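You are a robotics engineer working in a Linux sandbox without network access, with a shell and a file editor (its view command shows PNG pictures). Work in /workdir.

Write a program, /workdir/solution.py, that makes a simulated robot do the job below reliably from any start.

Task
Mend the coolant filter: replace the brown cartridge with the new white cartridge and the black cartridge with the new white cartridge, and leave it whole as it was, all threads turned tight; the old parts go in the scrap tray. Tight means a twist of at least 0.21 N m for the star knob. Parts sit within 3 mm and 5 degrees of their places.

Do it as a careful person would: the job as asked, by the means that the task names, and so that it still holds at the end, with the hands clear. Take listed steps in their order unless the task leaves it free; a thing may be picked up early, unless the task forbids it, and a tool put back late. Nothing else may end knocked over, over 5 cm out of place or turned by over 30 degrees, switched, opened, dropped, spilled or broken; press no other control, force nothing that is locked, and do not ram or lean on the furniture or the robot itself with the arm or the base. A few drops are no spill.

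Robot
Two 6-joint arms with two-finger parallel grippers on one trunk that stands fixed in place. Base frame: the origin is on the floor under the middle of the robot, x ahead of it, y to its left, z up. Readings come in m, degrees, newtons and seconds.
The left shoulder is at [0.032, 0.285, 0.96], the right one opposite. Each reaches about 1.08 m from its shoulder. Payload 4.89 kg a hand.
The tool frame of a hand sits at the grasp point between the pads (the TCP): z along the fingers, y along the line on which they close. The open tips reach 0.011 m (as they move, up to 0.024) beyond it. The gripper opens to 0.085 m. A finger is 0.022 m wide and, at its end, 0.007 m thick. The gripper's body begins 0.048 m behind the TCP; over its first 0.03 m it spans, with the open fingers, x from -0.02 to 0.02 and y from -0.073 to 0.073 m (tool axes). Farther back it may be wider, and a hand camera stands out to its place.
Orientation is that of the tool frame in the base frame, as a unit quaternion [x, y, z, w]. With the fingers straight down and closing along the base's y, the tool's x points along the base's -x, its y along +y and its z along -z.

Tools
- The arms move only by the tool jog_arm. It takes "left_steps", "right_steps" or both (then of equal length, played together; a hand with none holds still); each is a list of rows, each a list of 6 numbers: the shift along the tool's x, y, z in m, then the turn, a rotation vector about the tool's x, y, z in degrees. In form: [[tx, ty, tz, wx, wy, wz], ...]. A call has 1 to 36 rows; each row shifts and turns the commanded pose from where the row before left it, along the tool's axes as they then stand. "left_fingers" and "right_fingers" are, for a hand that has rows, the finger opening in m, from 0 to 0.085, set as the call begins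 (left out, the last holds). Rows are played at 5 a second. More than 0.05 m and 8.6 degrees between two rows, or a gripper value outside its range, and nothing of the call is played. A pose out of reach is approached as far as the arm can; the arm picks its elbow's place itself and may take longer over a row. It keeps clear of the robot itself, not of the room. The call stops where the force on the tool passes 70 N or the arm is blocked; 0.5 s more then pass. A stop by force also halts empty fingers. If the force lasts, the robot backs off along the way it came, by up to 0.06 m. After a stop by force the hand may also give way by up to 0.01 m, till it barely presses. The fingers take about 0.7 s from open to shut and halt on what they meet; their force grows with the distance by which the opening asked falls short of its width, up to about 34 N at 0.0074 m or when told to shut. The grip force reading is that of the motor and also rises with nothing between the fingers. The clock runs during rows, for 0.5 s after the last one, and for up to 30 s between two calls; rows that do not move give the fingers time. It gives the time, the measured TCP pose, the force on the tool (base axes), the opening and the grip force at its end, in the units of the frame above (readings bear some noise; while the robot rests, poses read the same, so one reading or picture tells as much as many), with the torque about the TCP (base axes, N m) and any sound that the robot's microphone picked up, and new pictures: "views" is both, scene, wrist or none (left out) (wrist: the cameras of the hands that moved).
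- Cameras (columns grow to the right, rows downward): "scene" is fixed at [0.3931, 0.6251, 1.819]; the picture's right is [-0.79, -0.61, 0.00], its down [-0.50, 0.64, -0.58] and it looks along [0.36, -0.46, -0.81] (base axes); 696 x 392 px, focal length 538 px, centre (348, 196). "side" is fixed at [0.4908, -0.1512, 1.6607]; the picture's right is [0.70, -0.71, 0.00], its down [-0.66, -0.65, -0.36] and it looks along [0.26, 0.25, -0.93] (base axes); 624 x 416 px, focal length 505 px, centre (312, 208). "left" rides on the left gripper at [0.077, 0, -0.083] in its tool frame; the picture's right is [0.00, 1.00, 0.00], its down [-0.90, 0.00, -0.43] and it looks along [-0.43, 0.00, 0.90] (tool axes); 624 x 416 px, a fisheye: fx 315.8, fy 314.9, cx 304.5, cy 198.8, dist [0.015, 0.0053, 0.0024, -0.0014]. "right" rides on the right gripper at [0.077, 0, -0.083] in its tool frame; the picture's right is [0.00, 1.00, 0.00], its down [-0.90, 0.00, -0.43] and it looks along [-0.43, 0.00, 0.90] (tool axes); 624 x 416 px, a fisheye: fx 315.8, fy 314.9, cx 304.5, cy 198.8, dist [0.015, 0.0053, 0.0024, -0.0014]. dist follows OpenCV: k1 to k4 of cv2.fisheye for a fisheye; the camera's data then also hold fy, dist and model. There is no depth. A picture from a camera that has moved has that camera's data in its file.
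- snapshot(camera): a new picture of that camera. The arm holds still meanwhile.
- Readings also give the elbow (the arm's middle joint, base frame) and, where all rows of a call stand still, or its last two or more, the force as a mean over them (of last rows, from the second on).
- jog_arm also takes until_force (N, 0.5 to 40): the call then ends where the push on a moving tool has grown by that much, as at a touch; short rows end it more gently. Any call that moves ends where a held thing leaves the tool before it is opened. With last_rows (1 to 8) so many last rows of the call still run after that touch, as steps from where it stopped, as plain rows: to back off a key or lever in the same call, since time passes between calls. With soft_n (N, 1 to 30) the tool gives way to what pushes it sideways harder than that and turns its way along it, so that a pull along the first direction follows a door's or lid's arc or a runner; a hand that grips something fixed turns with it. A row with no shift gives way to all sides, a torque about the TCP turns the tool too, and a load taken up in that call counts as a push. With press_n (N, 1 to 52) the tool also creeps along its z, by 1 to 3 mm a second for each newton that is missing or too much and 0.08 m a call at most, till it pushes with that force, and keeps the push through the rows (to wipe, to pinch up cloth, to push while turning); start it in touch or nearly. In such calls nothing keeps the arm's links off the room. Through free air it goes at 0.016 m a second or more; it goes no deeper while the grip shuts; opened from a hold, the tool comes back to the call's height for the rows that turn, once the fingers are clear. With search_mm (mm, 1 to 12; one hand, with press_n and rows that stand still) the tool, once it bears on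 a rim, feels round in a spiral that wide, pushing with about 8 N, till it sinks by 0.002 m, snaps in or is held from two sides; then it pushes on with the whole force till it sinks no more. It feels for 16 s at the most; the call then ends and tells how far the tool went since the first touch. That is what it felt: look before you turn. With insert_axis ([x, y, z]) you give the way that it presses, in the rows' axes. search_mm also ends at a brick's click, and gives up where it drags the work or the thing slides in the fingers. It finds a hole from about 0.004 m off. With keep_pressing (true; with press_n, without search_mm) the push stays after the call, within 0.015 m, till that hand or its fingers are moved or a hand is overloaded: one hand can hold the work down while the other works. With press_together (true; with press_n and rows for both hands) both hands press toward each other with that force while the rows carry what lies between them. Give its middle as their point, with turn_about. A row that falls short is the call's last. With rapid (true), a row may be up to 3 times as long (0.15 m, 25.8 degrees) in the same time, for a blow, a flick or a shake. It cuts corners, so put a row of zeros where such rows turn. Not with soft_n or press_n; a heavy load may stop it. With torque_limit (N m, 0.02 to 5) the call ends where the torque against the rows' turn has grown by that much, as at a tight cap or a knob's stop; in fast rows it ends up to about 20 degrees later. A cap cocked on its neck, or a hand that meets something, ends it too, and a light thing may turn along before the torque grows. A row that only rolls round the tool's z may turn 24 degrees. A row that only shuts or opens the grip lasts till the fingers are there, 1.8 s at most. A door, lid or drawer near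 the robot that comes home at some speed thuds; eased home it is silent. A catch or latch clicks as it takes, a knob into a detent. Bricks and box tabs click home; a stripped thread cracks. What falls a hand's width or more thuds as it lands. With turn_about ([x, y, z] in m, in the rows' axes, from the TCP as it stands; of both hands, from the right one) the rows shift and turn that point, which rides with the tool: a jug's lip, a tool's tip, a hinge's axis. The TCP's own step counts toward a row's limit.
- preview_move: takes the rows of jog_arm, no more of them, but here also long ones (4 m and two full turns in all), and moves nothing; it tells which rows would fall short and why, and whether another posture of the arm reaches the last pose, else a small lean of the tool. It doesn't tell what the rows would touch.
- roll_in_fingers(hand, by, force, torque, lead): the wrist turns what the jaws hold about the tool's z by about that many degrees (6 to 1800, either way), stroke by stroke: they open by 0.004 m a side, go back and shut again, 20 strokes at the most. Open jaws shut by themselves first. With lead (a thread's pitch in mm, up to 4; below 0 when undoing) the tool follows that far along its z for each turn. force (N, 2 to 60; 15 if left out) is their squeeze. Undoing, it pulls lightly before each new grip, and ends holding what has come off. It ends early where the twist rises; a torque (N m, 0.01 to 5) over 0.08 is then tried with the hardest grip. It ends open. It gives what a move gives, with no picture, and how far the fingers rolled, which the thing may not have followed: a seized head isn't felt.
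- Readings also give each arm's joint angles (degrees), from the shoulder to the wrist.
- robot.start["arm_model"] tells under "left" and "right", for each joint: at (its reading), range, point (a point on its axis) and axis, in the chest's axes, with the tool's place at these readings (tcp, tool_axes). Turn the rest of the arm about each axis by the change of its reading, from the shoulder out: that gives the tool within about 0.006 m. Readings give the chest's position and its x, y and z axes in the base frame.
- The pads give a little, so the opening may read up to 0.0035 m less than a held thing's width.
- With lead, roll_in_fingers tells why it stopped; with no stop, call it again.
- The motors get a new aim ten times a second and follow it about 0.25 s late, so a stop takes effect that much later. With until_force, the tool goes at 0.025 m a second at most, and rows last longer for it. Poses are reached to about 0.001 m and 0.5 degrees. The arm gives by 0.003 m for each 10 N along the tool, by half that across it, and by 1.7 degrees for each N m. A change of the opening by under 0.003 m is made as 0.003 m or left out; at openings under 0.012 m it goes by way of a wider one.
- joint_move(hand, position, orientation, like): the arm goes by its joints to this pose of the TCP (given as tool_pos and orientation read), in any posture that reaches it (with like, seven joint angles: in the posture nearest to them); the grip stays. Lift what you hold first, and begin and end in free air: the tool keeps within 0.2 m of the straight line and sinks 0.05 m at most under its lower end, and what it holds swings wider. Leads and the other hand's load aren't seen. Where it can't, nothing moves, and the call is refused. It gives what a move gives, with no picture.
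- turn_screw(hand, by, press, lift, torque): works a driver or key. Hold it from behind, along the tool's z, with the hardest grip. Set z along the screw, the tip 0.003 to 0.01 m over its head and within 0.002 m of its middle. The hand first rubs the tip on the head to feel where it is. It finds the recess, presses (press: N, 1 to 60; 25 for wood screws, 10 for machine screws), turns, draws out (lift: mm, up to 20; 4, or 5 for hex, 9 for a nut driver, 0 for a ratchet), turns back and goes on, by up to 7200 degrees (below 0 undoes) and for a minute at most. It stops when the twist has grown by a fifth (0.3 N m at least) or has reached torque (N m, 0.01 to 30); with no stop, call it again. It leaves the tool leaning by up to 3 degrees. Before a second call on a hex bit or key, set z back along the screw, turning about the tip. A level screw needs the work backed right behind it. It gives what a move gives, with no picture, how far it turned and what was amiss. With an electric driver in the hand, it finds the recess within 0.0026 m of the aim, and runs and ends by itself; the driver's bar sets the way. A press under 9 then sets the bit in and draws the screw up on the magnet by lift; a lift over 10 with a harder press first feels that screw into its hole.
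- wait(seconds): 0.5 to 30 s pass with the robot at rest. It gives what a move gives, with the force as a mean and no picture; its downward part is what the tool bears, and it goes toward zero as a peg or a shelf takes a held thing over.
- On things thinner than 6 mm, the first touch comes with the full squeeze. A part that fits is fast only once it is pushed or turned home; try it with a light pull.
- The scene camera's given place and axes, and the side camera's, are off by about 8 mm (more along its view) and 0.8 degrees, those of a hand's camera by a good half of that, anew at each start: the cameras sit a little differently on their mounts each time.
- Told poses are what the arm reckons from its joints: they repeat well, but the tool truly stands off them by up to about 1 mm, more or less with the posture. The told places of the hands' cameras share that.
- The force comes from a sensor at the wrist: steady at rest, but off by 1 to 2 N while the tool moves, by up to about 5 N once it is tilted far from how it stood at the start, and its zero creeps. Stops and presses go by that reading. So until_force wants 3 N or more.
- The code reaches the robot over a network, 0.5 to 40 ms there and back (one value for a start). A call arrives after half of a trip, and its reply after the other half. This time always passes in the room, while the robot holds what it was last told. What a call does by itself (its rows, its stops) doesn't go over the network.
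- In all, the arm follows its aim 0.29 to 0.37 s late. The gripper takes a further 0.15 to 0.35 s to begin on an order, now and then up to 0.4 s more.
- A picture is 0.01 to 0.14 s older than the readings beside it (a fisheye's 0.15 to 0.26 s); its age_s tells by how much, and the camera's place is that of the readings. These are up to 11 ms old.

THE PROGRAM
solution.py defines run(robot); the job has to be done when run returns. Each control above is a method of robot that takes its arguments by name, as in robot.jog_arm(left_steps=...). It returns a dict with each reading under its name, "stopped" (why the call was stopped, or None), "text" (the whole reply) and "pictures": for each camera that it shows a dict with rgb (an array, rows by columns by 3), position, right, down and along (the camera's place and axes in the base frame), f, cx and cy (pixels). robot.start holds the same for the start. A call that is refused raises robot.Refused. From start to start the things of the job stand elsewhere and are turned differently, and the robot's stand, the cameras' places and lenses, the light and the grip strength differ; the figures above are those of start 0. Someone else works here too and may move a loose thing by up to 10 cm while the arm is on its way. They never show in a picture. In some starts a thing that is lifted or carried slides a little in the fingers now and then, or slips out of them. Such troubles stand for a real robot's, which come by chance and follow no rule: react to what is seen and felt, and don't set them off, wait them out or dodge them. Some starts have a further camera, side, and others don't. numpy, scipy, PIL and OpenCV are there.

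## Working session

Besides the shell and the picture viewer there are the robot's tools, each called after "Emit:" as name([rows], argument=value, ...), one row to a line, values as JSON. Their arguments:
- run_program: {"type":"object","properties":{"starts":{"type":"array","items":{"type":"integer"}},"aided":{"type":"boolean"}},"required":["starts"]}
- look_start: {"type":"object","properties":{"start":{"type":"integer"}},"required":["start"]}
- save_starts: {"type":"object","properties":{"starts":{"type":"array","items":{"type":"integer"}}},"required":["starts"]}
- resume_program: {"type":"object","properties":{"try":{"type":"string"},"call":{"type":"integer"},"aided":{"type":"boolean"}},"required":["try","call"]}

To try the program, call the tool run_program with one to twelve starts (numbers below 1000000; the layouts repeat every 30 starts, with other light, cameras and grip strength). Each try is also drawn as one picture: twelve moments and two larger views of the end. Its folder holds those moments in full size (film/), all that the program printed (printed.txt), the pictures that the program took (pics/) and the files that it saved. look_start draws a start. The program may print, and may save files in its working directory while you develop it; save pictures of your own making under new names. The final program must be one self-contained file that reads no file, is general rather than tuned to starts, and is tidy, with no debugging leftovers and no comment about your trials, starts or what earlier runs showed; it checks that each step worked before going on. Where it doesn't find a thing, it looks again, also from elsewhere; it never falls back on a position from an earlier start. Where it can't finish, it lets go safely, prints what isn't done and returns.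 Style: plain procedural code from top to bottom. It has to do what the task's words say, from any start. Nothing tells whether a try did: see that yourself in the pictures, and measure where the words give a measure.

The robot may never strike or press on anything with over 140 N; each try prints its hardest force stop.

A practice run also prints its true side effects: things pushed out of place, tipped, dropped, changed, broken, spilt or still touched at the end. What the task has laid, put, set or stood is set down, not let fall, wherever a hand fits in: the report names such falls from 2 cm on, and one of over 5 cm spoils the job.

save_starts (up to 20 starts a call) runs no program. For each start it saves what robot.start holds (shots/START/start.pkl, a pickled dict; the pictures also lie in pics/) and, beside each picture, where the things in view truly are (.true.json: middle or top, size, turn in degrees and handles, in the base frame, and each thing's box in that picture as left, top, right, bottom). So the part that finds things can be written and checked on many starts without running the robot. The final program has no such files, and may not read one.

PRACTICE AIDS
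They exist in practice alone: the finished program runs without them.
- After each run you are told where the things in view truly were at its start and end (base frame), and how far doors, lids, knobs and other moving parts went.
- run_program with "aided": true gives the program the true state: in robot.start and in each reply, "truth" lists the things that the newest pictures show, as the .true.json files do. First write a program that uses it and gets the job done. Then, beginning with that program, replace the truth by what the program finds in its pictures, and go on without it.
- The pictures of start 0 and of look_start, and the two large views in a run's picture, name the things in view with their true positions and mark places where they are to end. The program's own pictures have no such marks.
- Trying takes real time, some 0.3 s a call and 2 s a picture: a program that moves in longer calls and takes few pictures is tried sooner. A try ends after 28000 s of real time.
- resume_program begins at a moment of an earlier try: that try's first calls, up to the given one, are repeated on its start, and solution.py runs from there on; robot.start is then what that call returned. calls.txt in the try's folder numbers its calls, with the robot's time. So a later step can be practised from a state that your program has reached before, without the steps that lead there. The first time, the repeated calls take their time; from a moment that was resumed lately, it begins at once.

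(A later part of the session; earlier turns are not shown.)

```bash
cd /workdir && cat src/e_arms.py src/f_table.py
```

```text
# ---------------------------------------------------------------- moving the arms

class Trouble(Exception):
    """The job cannot go on."""


link = {}
HANDS = ('left', 'right')
STILL = [0.0] * 6
FULL_STRETCH, FULL_ROLL = 0.8145, 160


def reading(hand, name):
    return link['reply'][f'{hand}_{name}']


def tool(hand):
    return frame(reading(hand, 'tool_pos'), Rotation.from_quat(reading(hand, 'orientation')).as_rotvec(degrees=True))


def posture(hand, poses):
    """For tool poses: the arm's stretch (m), the wrist's roll (degrees) and the normal of the arm's plane."""
    side, way = 1 if hand == 'left' else -1, poses[..., :3, 2]
    wrist = poses[..., :3, 3] - 0.242 * way - [0.06, 0.42 * side, 0.96]
    swing = np.arctan2(wrist[..., 1], wrist[..., 0]) + side * np.arcsin(0.134 / np.hypot(wrist[..., 0], wrist[..., 1]))
    normal = np.stack([-np.sin(swing), np.cos(swing), 0 * swing], -1)
    outward = unit(np.cross(way, normal))
    span = wrist - 0.1 * outward
    stretch = np.linalg.norm(np.cross(span, normal), axis=-1)
    roll = np.arctan2(-np.sum(outward * poses[..., :3, 1], -1), -np.sum(outward * poses[..., :3, 0], -1))
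    return stretch, np.degrees(roll), normal


def pointing(hand, place, way, roll):
    """The tool pose at a place, with the fingers pointing a given way and the wrist at a given roll."""
    pose = frame(place)
    pose[:3, 2] = unit(way)
    normal = posture(hand, pose)[2]
    pose[:3, 0] = unit(np.cross(normal, way))
    pose[:3, 1] = np.cross(pose[:3, 2], pose[:3, 0])
    return pose @ frame(turn=(0, 0, -roll))


def within_reach(hand, pose):
    """The pose, leaned outward about the TCP as far as the arm needs."""
    for _ in range(100):
        stretch, _, normal = posture(hand, pose)
        if stretch <= FULL_STRETCH:
            break
        pose = nudged(pose, np.r_[0, 0, 0, -normal / 2])
    return pose


def row_between(start, end):
    step = np.linalg.inv(start) @ end
    return [*step[:3, 3].tolist(), *Rotation.from_matrix(step[:3, :3]).as_rotvec(degrees=True).tolist()]


def play(hand, rows, fingers=None, **options):
    """Play rows on one arm. Returns why they were stopped, or None."""
    if fingers is not None:
        options[f'{hand}_fingers'] = float(fingers)
    for first in range(0, len(rows), 36):
        link['reply'] = link['robot'].jog_arm(**{f'{hand}_steps': rows[first:first + 36]}, **options)
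        if link['reply']['stopped']:
            break
    return link['reply']['stopped']


def line(hand, start, end, count):
    """Poses along a straight line that never roll the wrist across its stop."""
    first, last = posture(hand, np.array([start, end]))[1]
    blends = [(start + share * (end - start), first + share * (last - first)) for share in np.linspace(0, 1, count + 1)]
    return [pointing(hand, blend[:3, 3], blend[:3, 2], roll) for blend, roll in blends]


def move(hand, poses, pace=0.04, **options):
    """Go through poses in straight lines, at most pace (m) in a row."""
    rows, start = [], tool(hand)
    for end in poses:
        count = max(1, int(np.ceil(np.linalg.norm((end - start)[:3, 3]) / pace)))
        while True:
            path = line(hand, start, end, count)
            leg = [row_between(a, b) for a, b in zip(path, path[1:])]
            turn = np.linalg.norm(np.array(leg)[:, 3:], axis=1).max()
            if turn < 8.4:
                break
            count = int(np.ceil(count * turn / 8.3))
        rows += leg + [STILL]
        start = end
    return play(hand, rows[:-1], **options)


def shift(hand, offset, pace=0.03, **options):
    """Shift the tool by an offset in base axes, without turning it."""
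    count = max(1, int(np.ceil(np.linalg.norm(offset) / pace)))
    return play(hand, [[*(offset @ tool(hand)[:3, :3] / count).tolist(), 0.0, 0.0, 0.0]] * count, **options)


def twist(hand, degrees, rise=0.0, pace=23.5, fingers=None, **options):
    """Roll the tool (anticlockwise from above is positive) while it rises; the fingers get time to move first."""
    count = max(1, int(np.ceil(abs(degrees) / pace)))
    rows = [[0.0, 0.0, -float(rise) / count, 0.0, 0.0, -float(degrees) / count]] * count
    return play(hand, rows if fingers is None else [STILL] * 4 + rows, fingers, **options)


def wrist_roll(hand):
    return posture(hand, tool(hand))[1]


def set_fingers(hand, opening):
    play(hand, [STILL], fingers=opening)


def pull(hand):
    """How hard the resting tool is being held down (N)."""
    link['reply'] = link['robot'].wait(seconds=0.5)
    return -reading(hand, 'mean force')[2]


# ---------------------------------------------------------------- what stands where on the table

FIXTURES = ('housing', 'tray', 'stand')
KNOBS, WHITES = ('first knob', 'second knob'), ('first white cartridge', 'second white cartridge')
SHAPES = {'housing': HOUSING, 'tray': TRAY, 'stand': STAND, 'lid': LID, 'brown cartridge': BROWN, 'black cartridge': BLACK,
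          **dict.fromkeys(KNOBS, KNOB), **dict.fromkeys(WHITES, WHITE)}
RIDERS = {'housing': {'lid': LID_SEAT}, 'stand': dict(zip(WHITES, SOCKETS))}
ALL_TURNS = turned(range(0, 360, 15))
CELL, MAP_ORIGIN, MAP_SIZE = 0.0025, np.array([0.35, -0.65]), (360, 520)
MAP_POINTS = np.dstack([*(np.indices(MAP_SIZE) * CELL + MAP_ORIGIN[:, None, None]), np.full(MAP_SIZE, TABLE)])
where = {}
kept_clear = []
bare = np.zeros(MAP_SIZE, bool)


def others(*names):
    return [(SHAPES[name], pose) for name, pose in where.items() if name not in names]


def middle(name):
    return apply(where[name], middle_of(SHAPES[name]))


def cells(points):
    index = np.clip(np.rint((points[..., :2] - MAP_ORIGIN) / CELL), 0, np.array(MAP_SIZE) - 1).astype(np.int32)
    return index[..., 0], index[..., 1]


def height_map(things, margin=0.0):
    """The height of the things' tops over each cell of the table, widened by a margin."""
    heights = np.full(MAP_SIZE, TABLE, np.float32)
    for shape, pose in things:
        for solid in shape:
            points, layer = apply(pose, corners(solid)), np.zeros_like(heights)
            hull = cv2.convexHull(np.c_[cells(points)[::-1]])
            if solid.wall:
                cv2.polylines(layer, [hull], True, float(points[:, 2].max()))
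            else:
                cv2.fillConvexPoly(layer, hull, float(points[:, 2].max()))
            heights = np.maximum(heights, layer)
    return cv2.dilate(heights, cv2.getStructuringElement(cv2.MORPH_ELLIPSE, (2 * round(margin / CELL) + 1,) * 2))


def sunk(heights, poses, points):
    """For each pose, how far the points that it carries reach under the height map."""
    points = apply(poses, points)
    return (heights[cells(points)] - points[..., 2]).max(-1)


def stances(name, tilts, step):
    """Orientations of a thing at the given tilts, toward all sides; of those that look alike, the nearest to its last."""
    period = {KNOB: 60, WHITE: 1, BROWN: 1, BLACK: 1}.get(SHAPES[name], 180)
    first = heading(where.get(name, np.eye(4))) - 90
    found = []
    for angle in tilts:
        level = angle in (0, 180)
        for side in range(0, period if level else 360, step):
            for spin in range(0, 1 if level else period, 30):
                found.append(frame(turn=(first + side) * UP) @ frame(turn=(0, angle, 0)) @ frame(turn=spin * UP))
    return np.array(found)


def laid_out(name, turns, centre, radius, spacing, things=(), flat=False):
    """Each orientation at each grid point round a centre, let down onto the things; if flat, onto what is under its middle."""
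    steps = np.arange(-(radius // spacing), radius // spacing + 1) * spacing
    grid = np.stack(np.meshgrid(steps, steps), -1).reshape(-1, 2)
    grid = grid[np.linalg.norm(grid, axis=1) <= radius] + centre[:2]
    poses = np.tile(np.float32(turns), (len(grid), 1, 1, 1))
    poses[..., :3, 3] = np.c_[grid, np.zeros(len(grid))][:, None] - (turns[:, :3, :3] @ middle_of(SHAPES[name]))
    poses = poses.reshape(-1, 4, 4)
    heights, points = height_map(things), hull_of(SHAPES[name]).astype(np.float32)
    if flat:
        lowest = apply(turns, points)[..., 2].min(1)
        poses[:, 2, 3] = (heights[cells(grid)][:, None] - lowest).ravel()
        return poses
    for first in range(0, len(poses), 20000):
        poses[first:first + 20000, 2, 3] += sunk(heights, poses[first:first + 20000], points)
    return poses


def note_bare_table(view):
    """Mark the cells that a picture shows as bare or as covered; those that it does not show stay as they were."""
    shown = view['clear'].copy()
    for shape, pose in others():
        for solid in shape:
            cv2.fillConvexPoly(shown, cv2.convexHull(project(view, apply(pose, corners(solid))).astype(np.int32)), 0)
    colour = cv2.GaussianBlur(view['colour'], (0, 0), 1.5)
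    light = colour.mean(2)
    steep = np.hypot(*np.gradient(light)) / (light + 0.1)
    plain = (steep < 0.014) & (light > 0.55) & (np.ptp(colour, axis=2) < 0.15 * light)
    pixels = project(view, MAP_POINTS)
    rays = unit(camera_of(view)[:3, 3] - MAP_POINTS)
    known = (sample(cv2.erode(shown, np.ones((15, 15))), pixels) > 0.9) & (rays[..., 2] > 0.5)
    bare[known] = sample(cv2.erode(plain.astype(np.float32), np.ones((3, 3))), pixels)[known] > 0.9


def known_table():
    """The cells that are known to be table: under the things, or seen bare in one piece with their surroundings."""
    under, around = (height_map(others(), margin) > TABLE + 0.001 for margin in (0.012, 0.03))
    plain = cv2.morphologyEx(np.uint8(bare), cv2.MORPH_OPEN, np.ones((5, 5)))
    _, patches = cv2.connectedComponents(plain, connectivity=4)
    contact = np.bincount(patches[around], minlength=patches.max() + 1)
    return cv2.morphologyEx(np.uint8(under | (patches > 0) & (contact[patches] > 100)), cv2.MORPH_CLOSE, np.ones((7, 7)))


def backdrop():
    """A height map that takes all wide unknown ground behind the housing for a board that leans away, as the leaflet does."""
    behind = MAP_POINTS[..., 0] > (where['housing'][0, 3] + 0.1 if 'housing' in where else np.inf)
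    unknown = cv2.morphologyEx(np.uint8(behind & (known_table() == 0)), cv2.MORPH_OPEN, np.ones((25, 25)))
    return TABLE + np.minimum(1.4 * CELL * cv2.distanceTransform(unknown, cv2.DIST_L2, 5), 0.27)


def free_places(name, turns):
    """Poses for a part on the bare table, and their costs: near is good, as is room to things and to the table's rim."""
    table = known_table()
    empty = np.uint8(height_map(others(name) + kept_clear) < TABLE + 0.001)
    poses = laid_out(name, turns, middle(name), 0.45, 0.02)
    footprint = cells(apply(poses, hull_of(SHAPES[name])))
    rim_room, room = (cv2.distanceTransform(area, cv2.DIST_L2, 5)[footprint].min(1) * CELL for area in (table, empty))
    cost = np.linalg.norm((poses - where[name])[:, :2, 3], axis=1) - 3 * np.minimum(rim_room, 0.05) - 5 * np.minimum(room, 0.04)
    usable = (rim_room > 0.012) & (room > 0.018)
    return poses[usable].astype(float), 30 * cost[usable]


def rides_on(name, base):
    """Whether a part is in or over the housing, the tray or the stand."""
    offset = apply(np.linalg.inv(where[base]), middle(name))
    return (np.abs(offset[:2]) < [SHAPES[base][0].half_x, SHAPES[base][0].half_y]).all()


def relocate(name, pose):
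    """Take note of a thing's pose. A fixture stands flat on the table, and takes along what rides on it."""
    if name in FIXTURES:
        pose = frame((*pose[:2, 3], TABLE), heading(pose) * UP)
        for part in [part for part in where if part not in FIXTURES and name in where and rides_on(part, name)]:
            where[part] = pose @ np.linalg.inv(where[name]) @ where[part]
    where[name] = pose


def sits_at(name, seat, base='housing', slack=0.002):
    """Whether a part is believed to be on a seat of a fixture, or by at most some slack above it."""
    offset = np.linalg.inv(where[base] @ seat) @ where[name]
    askew = abs((heading(offset) + 90) % 180 - 90) if name == 'lid' else 0
    return np.hypot(*offset[:2, 3]) < 0.003 and -0.005 < offset[2, 3] < slack and max(tilt(offset), askew) < 4


def buried(name, pose):
    """Whether a pose would put a part deep into the table or into another thing."""
    points, centre = apply(pose, hull_of(SHAPES[name])), apply(pose, middle_of(SHAPES[name]))
    for other in where.keys() - {name}:
        local = apply(np.linalg.inv(where[other]), points)
        depth = -distance_to(SHAPES[other], local)
        for hollow in {'housing': BORES, 'stand': SOCKETS}.get(other, ()):
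            depth = np.where(np.linalg.norm(local[:, :2] - hollow[:2, 3], axis=1) < 0.025, hollow[2, 3] - local[:, 2], depth)
        if depth.max() > 0.008 or (other not in FIXTURES and np.linalg.norm(middle(other) - centre) < 0.016):
            return True
    return points[:, 2].min() < TABLE - 0.008


def stands_on_table(name):
    return tilt(where[name]) < 5 and where[name][2, 3] < TABLE + 0.004
```

```bash
cd /workdir && cat src/g_look.py src/h_handle.py
```

```text
# ---------------------------------------------------------------- going about and looking

SURVEY = [(0.78, 0.18), (0.78, -0.18), (0.62, 0.1), (0.62, -0.15), (0.86, 0.28), (0.86, -0.28), (0.72, 0.42), (0.88, 0.05)]
RESTING = (0.003, 0.003, 0.001, 0, 0, 6)
ANYHOW = (0.003, 0.003, 0.004, 8, 8, 8)
SURE, LIKELY = 0.42, 0.3
out_at_work, just_found = set(), set()


@lru_cache(None)
def hand_points(opening, closed):
    """Points on the lower faces of the hand, in the tool frame, as it shuts from one opening to another."""
    inner, tip = opening / 2, fingertip(closed)
    levels = [(0.011, inner, inner + 0.007, tip), (0.011, inner, inner + 0.014, tip - 0.02),
              (0.018, inner, inner + 0.028, tip - 0.04), (0.02, 0.0, 0.073, -0.048), (0.04, 0.0, 0.06, -0.078),
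              (0.05, 0.0, 0.05, -0.16)]
    points = [(x, side * y, z) for half, near, far, z in levels for side in (-1, 1)
              for x in np.linspace(-half, half, 4) for y in np.linspace(near, far, 2 + int((far - near) / 0.02))]
    return np.array(points + [(x, y, -0.07) for x in (0.055, 0.08, 0.105) for y in (-0.025, 0, 0.025)])


def travel(hand, goal, load=None, **options):
    """Go to a pose, rising only as far as the hand and its load need to pass over the things on the way."""
    for other in out_at_work - {hand}:
        withdraw(other)
    out_at_work.add(hand)
    start, opening = tool(hand), max(round(reading(hand, 'gripper_width'), 3), options.get('fingers', 0))
    points = hand_points(min(opening, 0.085), 0.0)
    if load:
        points = np.r_[points, apply(np.linalg.inv(start) @ where[load], hull_of(SHAPES[load]))]
    path = np.array(line(hand, start, goal, 40))
    level = np.max(path[:, 2, 3] + sunk(height_map(others(load), 0.008), path, points)) + 0.014
    corners_of_way = [lifted(pose, level - pose[2, 3]) for pose in (start, goal) if pose[2, 3] < level - 0.002]
    move(hand, [within_reach(hand, pose) for pose in (*corners_of_way, goal)], 0.025 if load else 0.042, **options)
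    if load:
        where[load] = tool(hand) @ np.linalg.inv(start) @ where[load]


def withdraw(hand):
    """Lift a hand and take it out of the other's way."""
    now = tool(hand)
    aside = pointing(hand, (0.55, 0.36 if hand == 'left' else -0.36, 1.03), -UP, 0)
    move(hand, [within_reach(hand, lifted(now, max(0.0, 0.94 - now[2, 3]))), aside], 0.042)
    out_at_work.discard(hand)


def nearer_hand(place):
    return 'left' if place[1] > 0 else 'right'


def look(hand):
    """A view from where the hand stands."""
    play(hand, [STILL], views='wrist')
    view = make_view(hand, link['reply']['pictures'][hand], tool(hand), reading(hand, 'gripper_width'))
    note_bare_table(view)
    return view


def look_at(hand, place, height, roll=0.0, load=None, back=0.0):
    """A view with the TCP over a place, at a height above the floor; back brings the camera more nearly over the place."""
    options = {} if load else {'fingers': 0.085}
    travel(hand, pointing(hand, (*place[:2], height), -UP, roll) @ frame((-back, 0, 0)), load, **options)
    return look(hand)


def as_it_stands(name):
    """The shape to fit for a thing, with the large parts that still sit on it, and the things that may hide it."""
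    riders = {part: seat for part, seat in RIDERS.get(name, {}).items() if part not in where or sits_at(part, seat, name)}
    return sum((mounted(SHAPES[part], seat) for part, seat in riders.items()), SHAPES[name]), others(name, *riders)


def best_fit(name, poses, views, freedom):
    """The best fit of a thing from the given poses that is possible, with its quality."""
    shape, blockers = as_it_stands(name)
    fits = [fit for fit in search(shape, poses, views, freedom, blockers) if name in FIXTURES or not buried(name, fit[1])]
    return fits[0] if fits else (0.0, poses[0])


def confirm(name, views):
    """Correct a resting thing's pose from pictures, also if it has been pushed aside. False if it is not seen."""
    (shape, blockers), before = as_it_stands(name), where[name]
    pose = refine(shape, before, views, RESTING, blockers)
    rating = quality(shape, pose, views, blockers)
    if rating < SURE and tilt(before) < 3:
        poses = laid_out(name, stances(name, [0], 10), before[:3, 3], 0.13, 0.004)
        poses[:, 2, 3] = before[2, 3]
        found = best_fit(name, poses, views, RESTING)
        if found[0] > (rating if gap(found[1], before) < 0.008 else max(SURE, rating + 0.1)):
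            rating, pose = found
    if rating > LIKELY:
        relocate(name, pose)
    return rating > LIKELY


def survey(names, load=None, hand=None):
    """Find fixtures, looking from one place after another."""
    missing = list(names)
    for place in SURVEY:
        view = look_at(hand or nearer_hand(place), place, 1.03, load=load)
        for name in list(missing):
            poses = laid_out(name, stances(name, [0], 10), np.array(place), 0.36, 0.008)
            rating, pose = best_fit(name, poses, [view], (0.005, 0.005, 0.004, 0, 0, 5))
            if rating > SURE:
                relocate(name, pose)
                missing.remove(name)
        if not missing:
            return
    raise Trouble(f'the {" and the ".join(missing)} cannot be found')


def calibrate(hand):
    """Fit a camera's mount to the housing as seen with the wrist at three rolls."""
    for _ in range(3):
        mount[hand] = np.eye(4)
        views = [look_at(hand, where['housing'][:3, 3] + offset, height, roll)
                 for offset, height, roll in ((-0.05, 1.0, -110), (0.0, 0.93, 0), (0.0, 0.93, 110))]
        shape, blockers = as_it_stands('housing')
        pose = refine(shape, where['housing'], views, (0.02, 0.02, 0, 0, 0, 10), blockers, (20, 16, 12, 8, 5, 3, 2, 2), True)
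        if min(quality(shape, pose, [view], blockers) for view in views) > LIKELY:
            relocate('housing', pose)
            return views
        mount[hand] = np.eye(4)
        survey(['housing'])
    raise Trouble(f'the {hand} camera does not show the housing clearly')


def seats_for(name):
    """The poses in which a part can sit on the housing or in the stand."""
    if name in KNOBS:
        return [where['housing'] @ lifted(seat, height) @ turn for seat in KNOB_SEATS for height in (0, 0.003, THREAD_LENGTH)
                for turn in turned(range(0, 60, 12))]
    if name == 'lid':
        return [where['housing'] @ LID_SEAT]
    return [where['housing'] @ bore for bore in BORES] + [where['stand'] @ socket for socket in SOCKETS]


def locate(name, views, place, radius, spacing, step, enough=1.0):
    """The best fit of a lost part near a place: on a seat, else resting flat, unless it clearly leans on something."""
    shape, things = SHAPES[name], others()
    seated = [refine(shape, seat, views, RESTING, things) for seat in seats_for(name)
              if np.linalg.norm(seat[:2, 3] - place[:2]) < radius + 0.02]
    fits = [max([(0.0, np.eye(4))] + [(quality(shape, pose, views, things), pose) for pose in seated
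                                       if not buried(name, pose)], key=lambda fit: fit[0])]
    resting = stances(name, (0, 73, 90, 180) if name in KNOBS else (0, 90, 180), step)
    fits.append(best_fit(name, laid_out(name, resting, place, radius, spacing, things, flat=True), views, RESTING))
    if fits[1][0] < enough:
        leaning = stances(name, (12, 30, 50, 70, 90, 110, 135, 160), step)
        fits.append(best_fit(name, laid_out(name, leaning, place, radius, 1.6 * spacing, things), views, ANYHOW))
    return fits[np.argmax([rating * favour for (rating, _), favour in zip(fits, (1.4, 1.28, 1))])]


def inspect(name, place):
    """The best fit of a lost part at a place, looked at closely from three sides."""
    top = height_map(others(), 0.08)[cells(place)]
    views = [look_at(nearer_hand(place), place, max(top + 0.05, place[2] + 0.09), roll, back=0.03) for roll in (-90, 0, 90)]
    return locate(name, views, place, 0.024, 0.003, 10)


def find(name):
    """Search for a part that is not where it was believed to be: near there first, then all over the table."""
    last, best = middle(name), (LIKELY, None)
    del where[name]
    for place in [last, *sorted(SURVEY, key=lambda place: np.linalg.norm(place - last[:2]))]:
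        views = [look_at(nearer_hand(place), place, 0.98, roll) for roll in (90, 0, -90)]
        for base in FIXTURES:
            if np.linalg.norm(middle(base)[:2] - place[:2]) < 0.2:
                confirm(base, views)
        rating, pose = locate(name, views, np.array(place), 0.2, 0.005, 20, enough=0.5)
        if rating > LIKELY:
            best = max(best, inspect(name, apply(pose, middle_of(SHAPES[name]))), key=lambda fit: fit[0])
        if best[0] > SURE:
            break
    if best[1] is None:
        raise Trouble(f'the {name} cannot be found')
    where[name] = best[1]
    just_found.add(name)


def see_again(name, hand):
    """Look at a part from where the hand is, and search for it if it is gone. True if it has stayed in its place."""
    before, view, trusted = where[name], look(hand), name in just_found
    just_found.discard(name)
    for base in FIXTURES:
        if rides_on(name, base):
            confirm(base, [view])
    if not confirm(name, [view]) and not trusted:
        find(name)
        return False
    return about_the_same(where[name], before)


def is_seated(name, seat, hand):
    """Look whether a part has come to sit on its seat of the housing, and where it is if not."""
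    for roll in (None, 0):
        view = look(hand) if roll is None else look_at(hand, middle(name), 0.93, roll)
        confirm('housing', [view])
        pose = refine(SHAPES[name], where[name], [view], (0.001, 0.001, 0.003, 1, 1, 4), others(name))
        if quality(SHAPES[name], pose, [view], others(name)) > LIKELY:
            where[name] = pose
            if sits_at(name, seat):
                return True
    find(name)
    return sits_at(name, seat)


# ---------------------------------------------------------------- choosing a grip

# A way to hold a part: the height on its axis, its width there, how far the tips go past that point, the opening
# to come with, the turns of the hand about the part's axis, its leans away from that axis (degrees), and a cost.
Grip = namedtuple('Grip', 'height width depth opening turns leans cost', defaults=[0.0])
# A grip as taken, with the tool's pose in the part's frame.
Hold = namedtuple('Hold', 'hand grip pose')
# Where a part may go: poses on a fixture (or in the base frame) with their costs, the grips and the lean of the hand
# that will do there, and how far above and beside the goal the part is held while the hand takes aim.
Target = namedtuple('Target', 'base poses costs grips most_lean above beside', defaults=[0.0])

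SLIGHT = (0, 2, -2, 5, -5, 10, -10, 15, -15)
STEM = Grip(0.073, 0.016, 0.007, 0.04, range(0, 360, 15), (*SLIGHT, 20, -20, 25, -25, 30, -30))
BODY = Grip(0.042, 0.042, 0.014, 0.062, range(0, 360, 15), range(50, 311, 10))
SQUARE = Grip(0.025, 0.0277, 0.008, 0.046, range(0, 360, 60), (0,))
FLATS = SQUARE._replace(leans=(*SLIGHT, *range(20, 341, 10)))
LOBES = Grip(0.025, 0.031, 0.009, 0.05, range(30, 360, 60), range(30, 331, 10))
NECK = Grip(0.005, 0.016, 0.008, 0.032, range(0, 360, 30), range(90, 271, 10), 1.0)
PLATE = Grip(0.005, 0.058, 0.0035, 0.078, (0, 180), (*SLIGHT, 25, -25, 35, -35))

SIDE_ON = (70, 80, 90, 100, 260, 270, 280, 290)
CRAMPED = {grip: [grip._replace(height=height, opening=grip.width + 0.01, leans=SIDE_ON, cost=4.0) for height in heights]
           for grip, heights in ((FLATS, (0.025, 0.019, 0.014)), (LOBES, (0.025, 0.019, 0.014)), (STEM, (0.078,)),
                                 (BODY, (0.015, 0.032, 0.05)))}
GRIPS = {KNOB: (FLATS, LOBES, NECK, *CRAMPED[FLATS], *CRAMPED[LOBES]), LID: (PLATE,),
         **dict.fromkeys((WHITE, BROWN, BLACK), (STEM, BODY, *CRAMPED[STEM], *CRAMPED[BODY]))}
DRAW_OUT = {KNOB: 0.0, LID: 0.012, WHITE: 0.07, BROWN: 0.07, BLACK: 0.07}


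def grasps(name, grip):
    """The tool poses of a grip in the part's frame; a leaning hand grips less deep, so that its tips stay clear."""
    found = []
    for turn in grip.turns:
        for lean in grip.leans:
            pose = frame(grip.height * UP, turn * UP) @ frame(turn=(0, 180 + lean, 0))
            depth = grip.depth - 0.011 * np.sin(np.radians(tilt(where[name] @ pose)))
            found.append(pose @ frame((depth - fingertip(grip.width)) * UP))
    return np.array(found)


def strain(name, hand, grip, poses, heights, most_lean, costs=0.0):
    """Costs of tool poses, with how awkward they are added; infinite where they are out of reach or have no room."""
    stretch, roll, normal = posture(hand, lifted(poses, DRAW_OUT[SHAPES[name]]))
    lean = 180 - tilt(poses)
    sideways = np.abs(np.sum(normal * poses[:, :3, 2], 1))
    fine = (stretch < FULL_STRETCH + 0.015) & (np.abs(roll) < FULL_ROLL) & (lean < most_lean) & (sideways < 0.75)
    reach = 3 * stretch + 30 * np.maximum(stretch - 0.79, 0) + 200 * np.maximum(stretch - FULL_STRETCH, 0)
    costs = np.where(fine, costs + lean / 6 + (roll / 100) ** 2 + reach, np.inf)
    crowding, shortlist = np.full(len(poses), np.inf), np.argsort(costs)[:min(fine.sum(), 800)]
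    touch, graze = (sunk(height, poses[shortlist], hand_points(grip.opening, grip.width)) for height in heights)
    crowding[shortlist] = np.where(touch < 0.003, 500 * np.clip(graze, 0, 0.02), np.inf)
    return costs + crowding


def plan(name, target, hold=None):
    """The easiest hold and goal for a part, or None. With a hold given, only the goal is chosen."""
    goals = where[target.base] @ target.poses if target.base else target.poses
    heights, best, choice = [height_map(others(name), margin) for margin in (0.0, 0.004)], np.inf, None
    for hand, grip in [hold[:2]] if hold else [(hand, grip) for hand in HANDS for grip in target.grips]:
        poses = hold.pose[None] if hold else grasps(name, grip)
        taking = np.zeros(1) if hold else strain(name, hand, grip, where[name] @ poses, heights, 52, grip.cost)
        for k in np.argsort(taking):
            if taking[k] + np.min(target.costs, initial=np.inf) >= best:
                break
            ends, start = goals @ poses[k], where[name] @ poses[k]
            turning = np.abs(posture(hand, ends)[1] - posture(hand, start)[1]) / 100
            total = strain(name, hand, grip, ends, heights, target.most_lean, taking[k] + target.costs + turning)
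            if total.min() < best:
                best, choice = total.min(), (Hold(hand, grip, poses[k]), goals[np.argmin(total)])
    return choice


def tipped_turns(name, angle):
    """The part, tipped from how it lies till it has the given tilt, and turned to all sides."""
    spin = np.degrees(np.arctan2(where[name][2, 1], -where[name][2, 0]))
    return ALL_TURNS @ frame(turn=(0, angle, 0)) @ frame(turn=spin * UP)


def table_target(name, turns):
    return Target(None, *free_places(name, turns), GRIPS[SHAPES[name]], 65, 0.02)


def way_to_table(name, angle, hold):
    """A hold and a target for laying a part down at a tilt, such that the next grip can bring it nearer to upright."""
    target, now = table_target(name, tipped_turns(name, angle)), where[name]
    for _ in range(12):
        choice = plan(name, target, hold)
        if not choice:
            break
        where[name] = goal = choice[1]
        good = angle == 0 or plan(name, table_target(name, tipped_turns(name, angle - 90)))
        where[name] = now
        if good:
            return choice[0], target
        alike = np.linalg.norm(target.poses[:, :3, 2:] - goal[:3, 2:], axis=1) < [0.7, 0.07]
        target = target._replace(costs=np.where(alike.all(1), np.inf, target.costs))
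    return None


# ---------------------------------------------------------------- picking and placing

def holding(hold):
    return abs(reading(hold.hand, 'gripper_width') - hold.grip.width) < 0.005


def track(name, hold):
    where[name] = tool(hold.hand) @ np.linalg.inv(hold.pose)


def lower(hand, depth, force=4):
    """Go down by a depth, the last stretch slowly, but stop at a touch. Returns how far it fell short."""
    end = tool(hand)[2, 3] - depth
    down = -UP @ tool(hand)[:3, :3]
    fast = int(max(depth - 0.01, 0) / 0.005)
    steps = [0.005] * fast + [(depth - 0.005 * fast) / 7] * 7
    play(hand, [[*(step * down).tolist(), 0.0, 0.0, 0.0] for step in steps], until_force=force)
    return tool(hand)[2, 3] - end


def line_up(hand, goal, point=(0, 0, 0)):
    """Bring the tool to a pose, and one of its points to within a fraction of a millimetre of where that has it."""
    reachable, point = within_reach(hand, goal), np.array(point)
    stopped = move(hand, [nudged(reachable, np.r_[apply(goal, point) - apply(reachable, point), 0, 0, 0])], 0.02)
    for _ in range(4):
        miss = (apply(goal, point) - apply(tool(hand), point)) * [1, 1, 0]
        if stopped or np.linalg.norm(miss) < 0.0004:
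            break
        stopped = shift(hand, miss)


def let_go(hold):
    set_fingers(hold.hand, hold.grip.opening)
    move(hold.hand, [within_reach(hold.hand, lifted(tool(hold.hand), 0.035))], 0.02)


def lift_clear(name, hold, height):
    """Draw a held part straight up, gently. False if it is held back or lost."""
    stopped = move(hold.hand, [within_reach(hold.hand, lifted(tool(hold.hand), height))], 0.005, until_force=8)
    track(name, hold)
    return not stopped and holding(hold)


def take(name, hold):
    """Close a hand on a part. True if it holds it."""
    hand = hold.hand
    travel(hand, lifted(where[name] @ hold.pose, 0.045), fingers=hold.grip.opening)
    if not see_again(name, hand):
        return False
    goal = where[name] @ hold.pose
    line_up(hand, lifted(goal, 0.025))
    if not move(hand, [within_reach(hand, goal)], 0.005, until_force=6):
        set_fingers(hand, 0.0)
        if holding(hold):
            return True
    let_go(hold)
    find(name)
    return False


def pick_up(name, hold):
    """Take a part and lift it off what it rests on. True if it comes along."""
    if not take(name, hold):
        return False
    height = 0.014 + DRAW_OUT[SHAPES[name]] * rides_on(name, 'housing')
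    if lift_clear(name, hold, height):
        return True
    if holding(hold):
        lower(hold.hand, height)
    let_go(hold)
    find(name)
    return False


def grip_as_seen(name, hold, view):
    """The hold, corrected for how the picture shows the part in the fingers."""
    shape, now = SHAPES[name], tool(hold.hand)
    believed, freedom = now @ np.linalg.inv(hold.pose), (0.001, 0.001, 0.002, 1.0, 1.0, 1.0)
    fits = [refine(shape, lifted(believed, -slide), [view], freedom) for slide in (0, 0.005, 0.01, 0.015)]
    ratings = [quality(shape, pose, [view]) - 4 * gap(pose, believed) for pose in fits]
    where[name] = fits[np.argmax(ratings)] if max(ratings) > 0.2 else believed
    return hold._replace(pose=np.linalg.inv(where[name]) @ now)


def carry(name, hold, target):
    """Carry a part to near its goal and aim afresh from there. Returns the hold and the goal, or None if it is let go."""
    hand, base = hold.hand, target.base
    for attempt in range(4):
        choice = plan(name, target, hold)
        if not choice:
            break
        goal = choice[1]
        travel(hand, lifted(goal @ frame((0, np.copysign(target.beside, -goal[0, 1]), 0)) @ hold.pose, target.above), name)
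        if not holding(hold):
            break
        view = look(hand)
        hold = grip_as_seen(name, hold, view)
        if not base:
            return hold, goal
        before = where[base]
        lost = not confirm(base, [view]) and attempt == 0
        track(name, hold)
        if lost:
            survey([base], name, hand)
            track(name, hold)
        elif about_the_same(where[base], before):
            return hold, where[base] @ np.linalg.inv(before) @ goal
    if holding(hold):
        put_on_table(name, hold)
    else:
        print(f'The {name} has slipped out of the fingers.')
        let_go(hold)
        find(name)
    return None


def set_down(name, hold, goal):
    """Lower a part till it bears on something, let go, and look how it has come to rest."""
    line_up(hold.hand, lifted(goal @ hold.pose, 0.012))
    if lower(hold.hand, 0.026) < 0.002 and lift_clear(name, hold, 0.03):
        kept_clear.append((SHAPES[name], goal))
        put_on_table(name, hold)
        return
    let_go(hold)
    where[name] = goal
    see_again(name, hold.hand)


def put_on_table(name, hold=None):
    """Put a part on a free place of the table, as near to upright as one grip can bring it."""
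    hold_and_target = next(filter(None, (way_to_table(name, angle, hold) for angle in (0, 90, 180))), None)
    if not hold_and_target:
        raise Trouble(f'there is no way to take the {name} to a free place')
    if hold or pick_up(name, hold_and_target[0]):
        aim = carry(name, *hold_and_target)
        if aim:
            set_down(name, *aim)


def fetch(name, target):
    """Take a part and carry it to near a goal. Returns the hold and the goal, or None if it takes another go."""
    choice = plan(name, target)
    if not choice:
        put_on_table(name)
    elif pick_up(name, choice[0]):
        return carry(name, choice[0], target)
    return None


def insert(hold, goal, depth):
    """Lower a part by a depth into or onto its seat, feeling round for the way in if it catches. True if it is in."""
    hand, home = hold.hand, goal @ hold.pose
    line_up(hand, lifted(home, depth + 0.006), np.linalg.inv(hold.pose)[:3, 3])
    lower(hand, depth + 0.01, 9)
    if tool(hand)[2, 3] > home[2, 3] + 0.003 and holding(hold):
        play(hand, [STILL] * 3, press_n=6, search_mm=3, insert_axis=(-UP @ tool(hand)[:3, :3]).tolist())
        lower(hand, max(tool(hand)[2, 3] - home[2, 3], 0) + 0.004)
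    return holding(hold) and tool(hand)[2, 3] < home[2, 3] + depth / 2


def bring_home(name, target, depth):
    """Fetch a part and lower it onto its seat, aiming anew where it will not go in. Returns the hold, or None."""
    aim = fetch(name, target)
    for _ in range(3):
        if not aim:
            return None
        hold, goal = aim
        if insert(hold, goal, depth):
            where[name] = goal
            return hold
        lift_clear(name, hold, 0.012)
        aim = carry(name, hold, target)
    if aim:
        put_on_table(name, aim[0])
    return None
```

```bash
cd /workdir && cat src/i_job.py; cat dev/log.py dev/drop.py dev/sub.py dev/t16.py
```

```text
# ---------------------------------------------------------------- turning the knobs

TRIES = 10
STROKE_END, TIGHT = 150, 0.42


def on_stud(name):
    return any(sits_at(name, seat, slack=0.012) for seat in KNOB_SEATS)


def stroke(hand, end, pace, **options):
    """Shut on a knob and turn it till the wrist has the given roll, following the thread."""
    degrees = end - wrist_roll(hand)
    return twist(hand, degrees, PITCH * degrees / 360, pace, 0.0, **options)


def back_stroke(hand, end, rise=0.0):
    """Open, and roll by whole lobes of the knob toward the given roll."""
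    twist(hand, np.trunc((end - wrist_roll(hand)) / 60) * 60, rise, fingers=SQUARE.opening)


def run_up(name, hold):
    """Turn a gripped knob till a light pull finds it free, and lift it off. True if it is off and still held."""
    hand = hold.hand
    for _ in range(16):
        idle = pull(hand)
        stroke(hand, STROKE_END, 23.5)
        shift(hand, 0.0035 * UP)
        fast = pull(hand) > idle + 2.5
        shift(hand, -0.0035 * UP)
        if not fast and holding(hold):
            if lift_clear(name, hold, 0.012):
                return True
            lower(hand, 0.008)
        if not holding(hold):
            break
        back_stroke(hand, -FULL_ROLL)
    return False


def tighten(hand):
    """Turn a knob on in small steps while the wrist feels it resist. True once it is tight."""
    for step in range(25):
        twist(hand, -3)
        felt = reading(hand, 'ft_torque')[2]
        if felt >= TIGHT or wrist_roll(hand) < -FULL_ROLL or (step > 2 and felt < 0.08):
            break
    return felt >= TIGHT


def run_down(name, hold):
    """Screw a held knob from the start of its thread down onto the lid. True once it is tight."""
    hand = hold.hand
    level, lowest = tool(hand)[2, 3], (where[name] @ hold.pose)[2, 3] - THREAD_LENGTH + 0.001
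    for _ in range(14):
        roll = wrist_roll(hand)
        if stroke(hand, -STROKE_END, 12, torque_limit=0.15) and holding(hold) and tighten(hand):
            return True
        if not holding(hold):
            break
        level += PITCH * (wrist_roll(hand) - roll) / 360
        back_stroke(hand, FULL_ROLL, max(level, lowest) - tool(hand)[2, 3])
    return False


# ---------------------------------------------------------------- the steps of the job

def take_stock():
    """Find the housing, the tray and the stand, and what is on them."""
    survey(FIXTURES)
    where['lid'] = where['housing'] @ LID_SEAT
    where.update({name: where['housing'] @ seat for name, seat in zip(KNOBS, KNOB_SEATS)})
    where.update({name: where['stand'] @ socket for name, socket in zip(WHITES, SOCKETS)})
    for hand, name in ('right', 'tray'), ('left', 'stand'):
        confirm(name, calibrate(hand))


def take_off(name):
    """Stand the lid or a knob on the table; a knob on a stud is unscrewed first."""
    for _ in range(TRIES):
        if name in KNOBS and on_stud(name):
            hand, poses = nearer_hand(middle(name)), grasps(name, SQUARE)
            hold = Hold(hand, SQUARE, poses[np.argmin(np.abs(posture(hand, where[name] @ poses)[1] + 120))])
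            if not take(name, hold):
                continue
            if run_up(name, hold):
                put_on_table(name, hold)
            else:
                let_go(hold)
                find(name)
        else:
            put_on_table(name)
        if stands_on_table(name):
            return
    raise Trouble(f'the {name} cannot be taken off')


def open_housing():
    """Take off the knobs, leaving the best place on the table for the lid, and then the lid."""
    choice = plan('lid', table_target('lid', ALL_TURNS))
    kept_clear[:] = [(LID, choice[1])] if choice else []
    for knob in KNOBS:
        take_off(knob)
    kept_clear.clear()
    take_off('lid')


def tell_old_cartridges():
    """The bores that hold the brown cartridge and the black one, told by their colours."""
    for roll in (0, 60, -60):
        views = [look_at(nearer_hand(middle('housing')), middle('housing'), 0.93, roll)]
        if not confirm('housing', views):
            survey(['housing'])
            continue
        brown, black = ([quality(shape, where['housing'] @ bore, views, others()) for bore in BORES] for shape in (BROWN, BLACK))
        first = int(np.argmax(brown))
        if min(brown[first], black[1 - first]) > 0.15:
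            where['brown cartridge'], where['black cartridge'] = (where['housing'] @ BORES[k] for k in (first, 1 - first))
            return BORES[first], BORES[1 - first]
    raise Trouble('the old cartridges are not seen in the housing')


def tray_target(name):
    """Places on the tray's floor with room to the walls and to the other old cartridge; the middle is kept for last."""
    turns = ALL_TURNS if tilt(where[name]) < 45 else tipped_turns(name, 90)
    goals = lifted(laid_out(name, turns, middle('tray'), 0.055, 0.015), TRAY_FLOOR)
    goals = goals[sunk(height_map(others(name), 0.015), goals, hull_of(SHAPES[name])) < 0.002]
    places = apply(goals, middle_of(SHAPES[name])[None])[:, 0, :2]
    costs = 10 * np.linalg.norm(places - middle(name)[:2], axis=1) - 40 * np.linalg.norm(places - middle('tray')[:2], axis=1)
    return Target('tray', np.linalg.inv(where['tray']) @ goals, costs, GRIPS[SHAPES[name]], 40, 0.04)


def in_tray(name):
    return rides_on(name, 'tray') and middle(name)[2] < TABLE + 0.052


def scrap(name):
    """Set an old cartridge down in the tray. One that has slipped in there is set down anew if a hand can get at it."""
    for _ in range(TRIES):
        target = tray_target(name)
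        if in_tray(name) and not plan(name, target):
            return
        aim = fetch(name, target)
        if aim:
            set_down(name, *aim)
            if in_tray(name):
                return
    if not in_tray(name):
        raise Trouble(f'the {name} is not in the tray')


def fit(name, seat, target, depth):
    """Put a cartridge into its bore or the lid onto its studs."""
    for _ in range(TRIES):
        hold = bring_home(name, target, depth)
        if hold:
            let_go(hold)
            is_seated(name, seat, hold.hand)
        if sits_at(name, seat):
            return
    raise Trouble(f'the {name} is not in its place')


def replace(old, new, bore):
    scrap(old)
    fit(new, bore, Target('housing', bore @ ALL_TURNS, 0.0, (STEM,), 35, BORE_DEPTH + 0.015), BORE_DEPTH)


def put_lid_back():
    target = Target('housing', LID_SEAT @ turned((0, 180)), np.array([0.0, 10.0]), (PLATE,), 20, STUD_HEIGHT + 0.015, 0.09)
    fit('lid', LID_SEAT, target, STUD_HEIGHT)


def screw_on(name, seat):
    """Set a knob on its stud, run it down and tighten it; one that does not come tight on its seat is started anew."""
    target = Target('housing', lifted(seat, THREAD_LENGTH) @ ALL_TURNS, 0.0, (SQUARE,), 3, 0.022)
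    for _ in range(TRIES):
        if on_stud(name):
            take_off(name)
        hold = bring_home(name, target, 0.007)
        if hold:
            tight = run_down(name, hold)
            track(name, hold)
            where[name] = frame((where['housing'] @ seat)[:3, 3], heading(where[name]) * UP)
            let_go(hold)
            if is_seated(name, seat, hold.hand) and tight:
                return
    raise Trouble(f'the {name} is not tight on its stud')


def clear_hands():
    """Set down whatever is still held, and take both hands away."""
    for hand in sorted(HANDS, key=lambda hand: hand not in out_at_work):
        width = reading(hand, 'gripper_width')
        if width > 0.005 and reading(hand, 'gripper_force') > 5:
            lower(hand, tool(hand)[2, 3] - TABLE - 0.02)
            set_fingers(hand, min(width + 0.02, 0.085))
        withdraw(hand)


def run(robot):
    link.update(robot=robot, reply=robot.start)
    for memory in (where, kept_clear, out_at_work, just_found):
        memory.clear()
    bare.fill(False)
    mount.update(left=np.eye(4), right=np.eye(4))
    to_do = ['open the housing', 'replace the brown cartridge', 'replace the black cartridge', 'put the lid back',
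             'tighten the first knob', 'tighten the second knob']
    try:
        take_stock()
        open_housing()
        bores = tell_old_cartridges()
        to_do.pop(0)
        for old, new, bore in zip(('brown cartridge', 'black cartridge'), WHITES, bores):
            replace(old, new, bore)
            to_do.pop(0)
        put_lid_back()
        to_do.pop(0)
        for knob, seat in zip(KNOBS, KNOB_SEATS):
            screw_on(knob, seat)
            to_do.pop(0)
        print('The filter is mended.')
    except (Trouble, robot.Refused) as trouble:
        print(f'Stopped: {trouble}. Not done: {", ".join(to_do)}.')
    clear_hands()


# ---- DEV instrumentation
import pickle as _pk, time as _time, functools as _ft, traceback as _tb
_D = {'n': 0, 'depth': 0, 'calls': 0}
def _t(): return f"{link['reply'].get('t', 0):6.1f} c{_D['calls']} " + '.' * _D['depth']
def _ps(p): return f"[{p[0,3]:.4f} {p[1,3]:.4f} {p[2,3]:.4f} y{heading(p):.1f} t{tilt(p):.1f}]"
def _s(a):
    if isinstance(a, np.ndarray): return _ps(a) if a.shape == (4, 4) else (str(a.round(4)) if a.size < 7 else f'<{len(a)}>')
    if isinstance(a, Hold): return f'{a.hand[0]}:{a.grip.width}:{_ps(a.pose)}'
    if isinstance(a, Target): return f'T:{a.base}:{len(a.poses)}'
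    if isinstance(a, dict): return f"v{a.get('id')}"
    if isinstance(a, (list, tuple)): return '(' + ','.join(_s(x) for x in a[:3]) + ')' if not (len(a) and isinstance(a[0], (Solid, Grip))) else 'shape'
    if isinstance(a, float): return f'{a:.4f}'
    return '' if callable(a) else str(a)
def _truth(name):
    key = {'first knob': 'knob', 'second knob': 'knob', WHITES[0]: 'white', WHITES[1]: 'white'}.get(name, name)
    ts = [t for t in _D.get('truth', []) if key in t['name'] and 'centre' in t]
    if not ts or name not in where: return ''
    m = apply(where[name], UP * {KNOB: 0.0155, LID: 0.013, HOUSING: 0.053, TRAY: 0.019, STAND: 0.009}.get(SHAPES[name], 0.041))
    t = min(ts, key=lambda t: np.linalg.norm(m - t['centre']))
    return f" ERR {((m - t['centre']) * 1000).round(1)} Ty{t['yaw']} Tt{t['tilt']}"
def _wrap(n, enter=False):
    f = globals()[n]
    def g(*a, **k):
        if enter: print(_t(), '>', n, *map(_s, a), flush=True); _D['depth'] += 1
        _D['q'] = []; t0 = _time.process_time()
        try: r = f(*a, **k)
        finally:
            if enter: _D['depth'] -= 1
        nm = a[0] if a and isinstance(a[0], str) and a[0] in SHAPES else None
        if not enter or r is not None and n != 'survey': print(_t(), '<' if enter else '', n, *([] if enter else [_s(x) for x in a[:2]]), '=', _s(r), (_ps(where[nm]) + _truth(nm)) if nm in where and n not in ('plan','best_fit') else '', 'q', *_D['q'][:4], f'cpu{_time.process_time() - t0:.1f}', flush=True)
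        return r
    globals()[n] = g
_q = quality
def quality(*a, **k):
    r = _q(*a, **k); _D.setdefault('q', []).append(f'{r:.2f}'); return r
_look = look
def look(hand):
    v = _look(hand); _D['n'] += 1; v['id'] = _D['n']; r = link['reply']; _D['truth'] = r.get('truth', [])
    _pk.dump({**r, 'where': dict(where), 'mount': dict(mount)}, open(f"v{_D['n']:03d}.pkl", 'wb'))
    return v
_play = play
def play(hand, rows, fingers=None, **o):
    w0 = reading(hand, 'gripper_width'); r = _play(hand, rows, fingers, **o); _D['calls'] += (len(rows) + 35) // 36; R = link['reply']
    extra = [l for l in R['text'].split('\n') if not l.startswith(('left', 'right', 'chest', 't:', 'stopped', 'truth', 'pic', 'taken')) and l.strip() and 'views' not in o]
    if r or extra or (o and 'views' not in o) or _D.get('loud'):
        print(_t(), hand[0], len(rows), {k: v for k, v in o.items() if k != 'insert_axis'}, _ps(tool(hand)), 'F', reading(hand, 'force'), 'Tz', reading(hand, 'ft_torque')[2], 'w', reading(hand, 'gripper_width'), (r or '')[:100], *[e[:200] for e in extra], flush=True)
    return r
_pull = pull
def pull(hand): _D['calls'] += 1; return _pull(hand)
for _n in 'survey calibrate inspect find take carry set_down put_on_table take_off scrap fit screw_on insert is_seated tighten run_up run_down'.split(): _wrap(_n, True)
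for _n in 'confirm best_fit plan grip_as_seen pull lower lift_clear'.split(): _wrap(_n)
_run = run
def run(robot):
    import sys, io
    class Tee(io.TextIOBase):
        def write(s, x): _f.write(x); _f.flush(); return len(x)
    _f = open('log.txt', 'w'); old = sys.stdout; sys.stdout = Tee()
    try: _run(robot)
    except Exception: _tb.print_exc(file=sys.stdout); old.write(_tb.format_exc()[-500:])
    finally: sys.stdout = old
    L = open('log.txt').read().split('\n')
    print(*[l[:110] for l in L if l and not l.lstrip()[:1].isdigit()][-6:], sep=' | ')

# ---- DEV forced drops
_R = {'rng': None, 'done': {}, 'armed': None, 'P': 0.45}
_travel = travel
def travel(hand, goal, load=None, **o):
    if _R['rng'] is None: _R['rng'] = np.random.default_rng(int(_time.time() * 1000) % 100000)
    n = _R['done'].get(load, 0)
    if load and n < (2 if load in KNOBS or load == 'lid' else 1) and gap(goal, tool(hand)) > 0.04 and _R['rng'].random() < _R['P']:
        _R['done'][load] = n + 1
        for other in out_at_work - {hand}: withdraw(other)
        _R['armed'] = load
    return _travel(hand, goal, load, **o)
_play2 = play
def play(hand, rows, fingers=None, **o):
    if not _R['armed']: return _play2(hand, rows, fingers, **o)
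    name, _R['armed'] = _R['armed'], None
    k = int(_R['rng'].uniform(0.05, 0.8) * len(rows)); w = reading(hand, 'gripper_width')
    if k: _play2(hand, rows[:k])
    r = _play2(hand, rows[k:k + 4], min(w + 0.012, 0.085))
    print(_t(), 'FORCED DROP', name, _ps(tool(hand)), flush=True)
    _play2(hand, [STILL], 0.0)
    return 'dropped'
def sub(p,*prs):
    p='/workdir/src/'+p; s=open(p).read()
    for a,b in prs:
        assert a in s,(p,a); s=s.replace(a,b)
    open(p,'w').write(s)
exec(open('/workdir/dev/t7.py').read().split("if __name__")[0])
import os
for run in sorted(glob.glob('runs/01[6-9]*')):
    bare.fill(False); out=[]
    fs=sorted(glob.glob(f'{run}/v*.pkl'))
    for i,f in enumerate(fs[:14]):
        state(f); note_bare_table(load(f))
        if i in (7,13):
            under=height_map(others(),0.012)>TABLE+.001
            lo,hi=sorted(cells(middle(n))[1] for n in ('tray','stand'))
            gaps=cv2.dilate(np.uint8(~bare),np.ones((3,1)))[:,lo:hi]*~under[:,lo:hi]
            share=gaps.sum(1)/np.maximum((~under[:,lo:hi]).sum(1),1)
            first=np.flatnonzero((height_map([(SHAPES[n],where[n]) for n in FIXTURES])>TABLE+.001).any(1))[0]
            k=np.flatnonzero(share[:first]>0.45); k=k[-1] if len(k) else 0
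            out.append(f"front{0.35+first*CELL:.3f} edge{0.35+k*CELL:.3f} peak{share[max(k-5,0):k+1].max():.2f} before{share[k+4:first].max() if first>k+4 else 0:.2f}")
    print(run,*out,sep=' | ')
```

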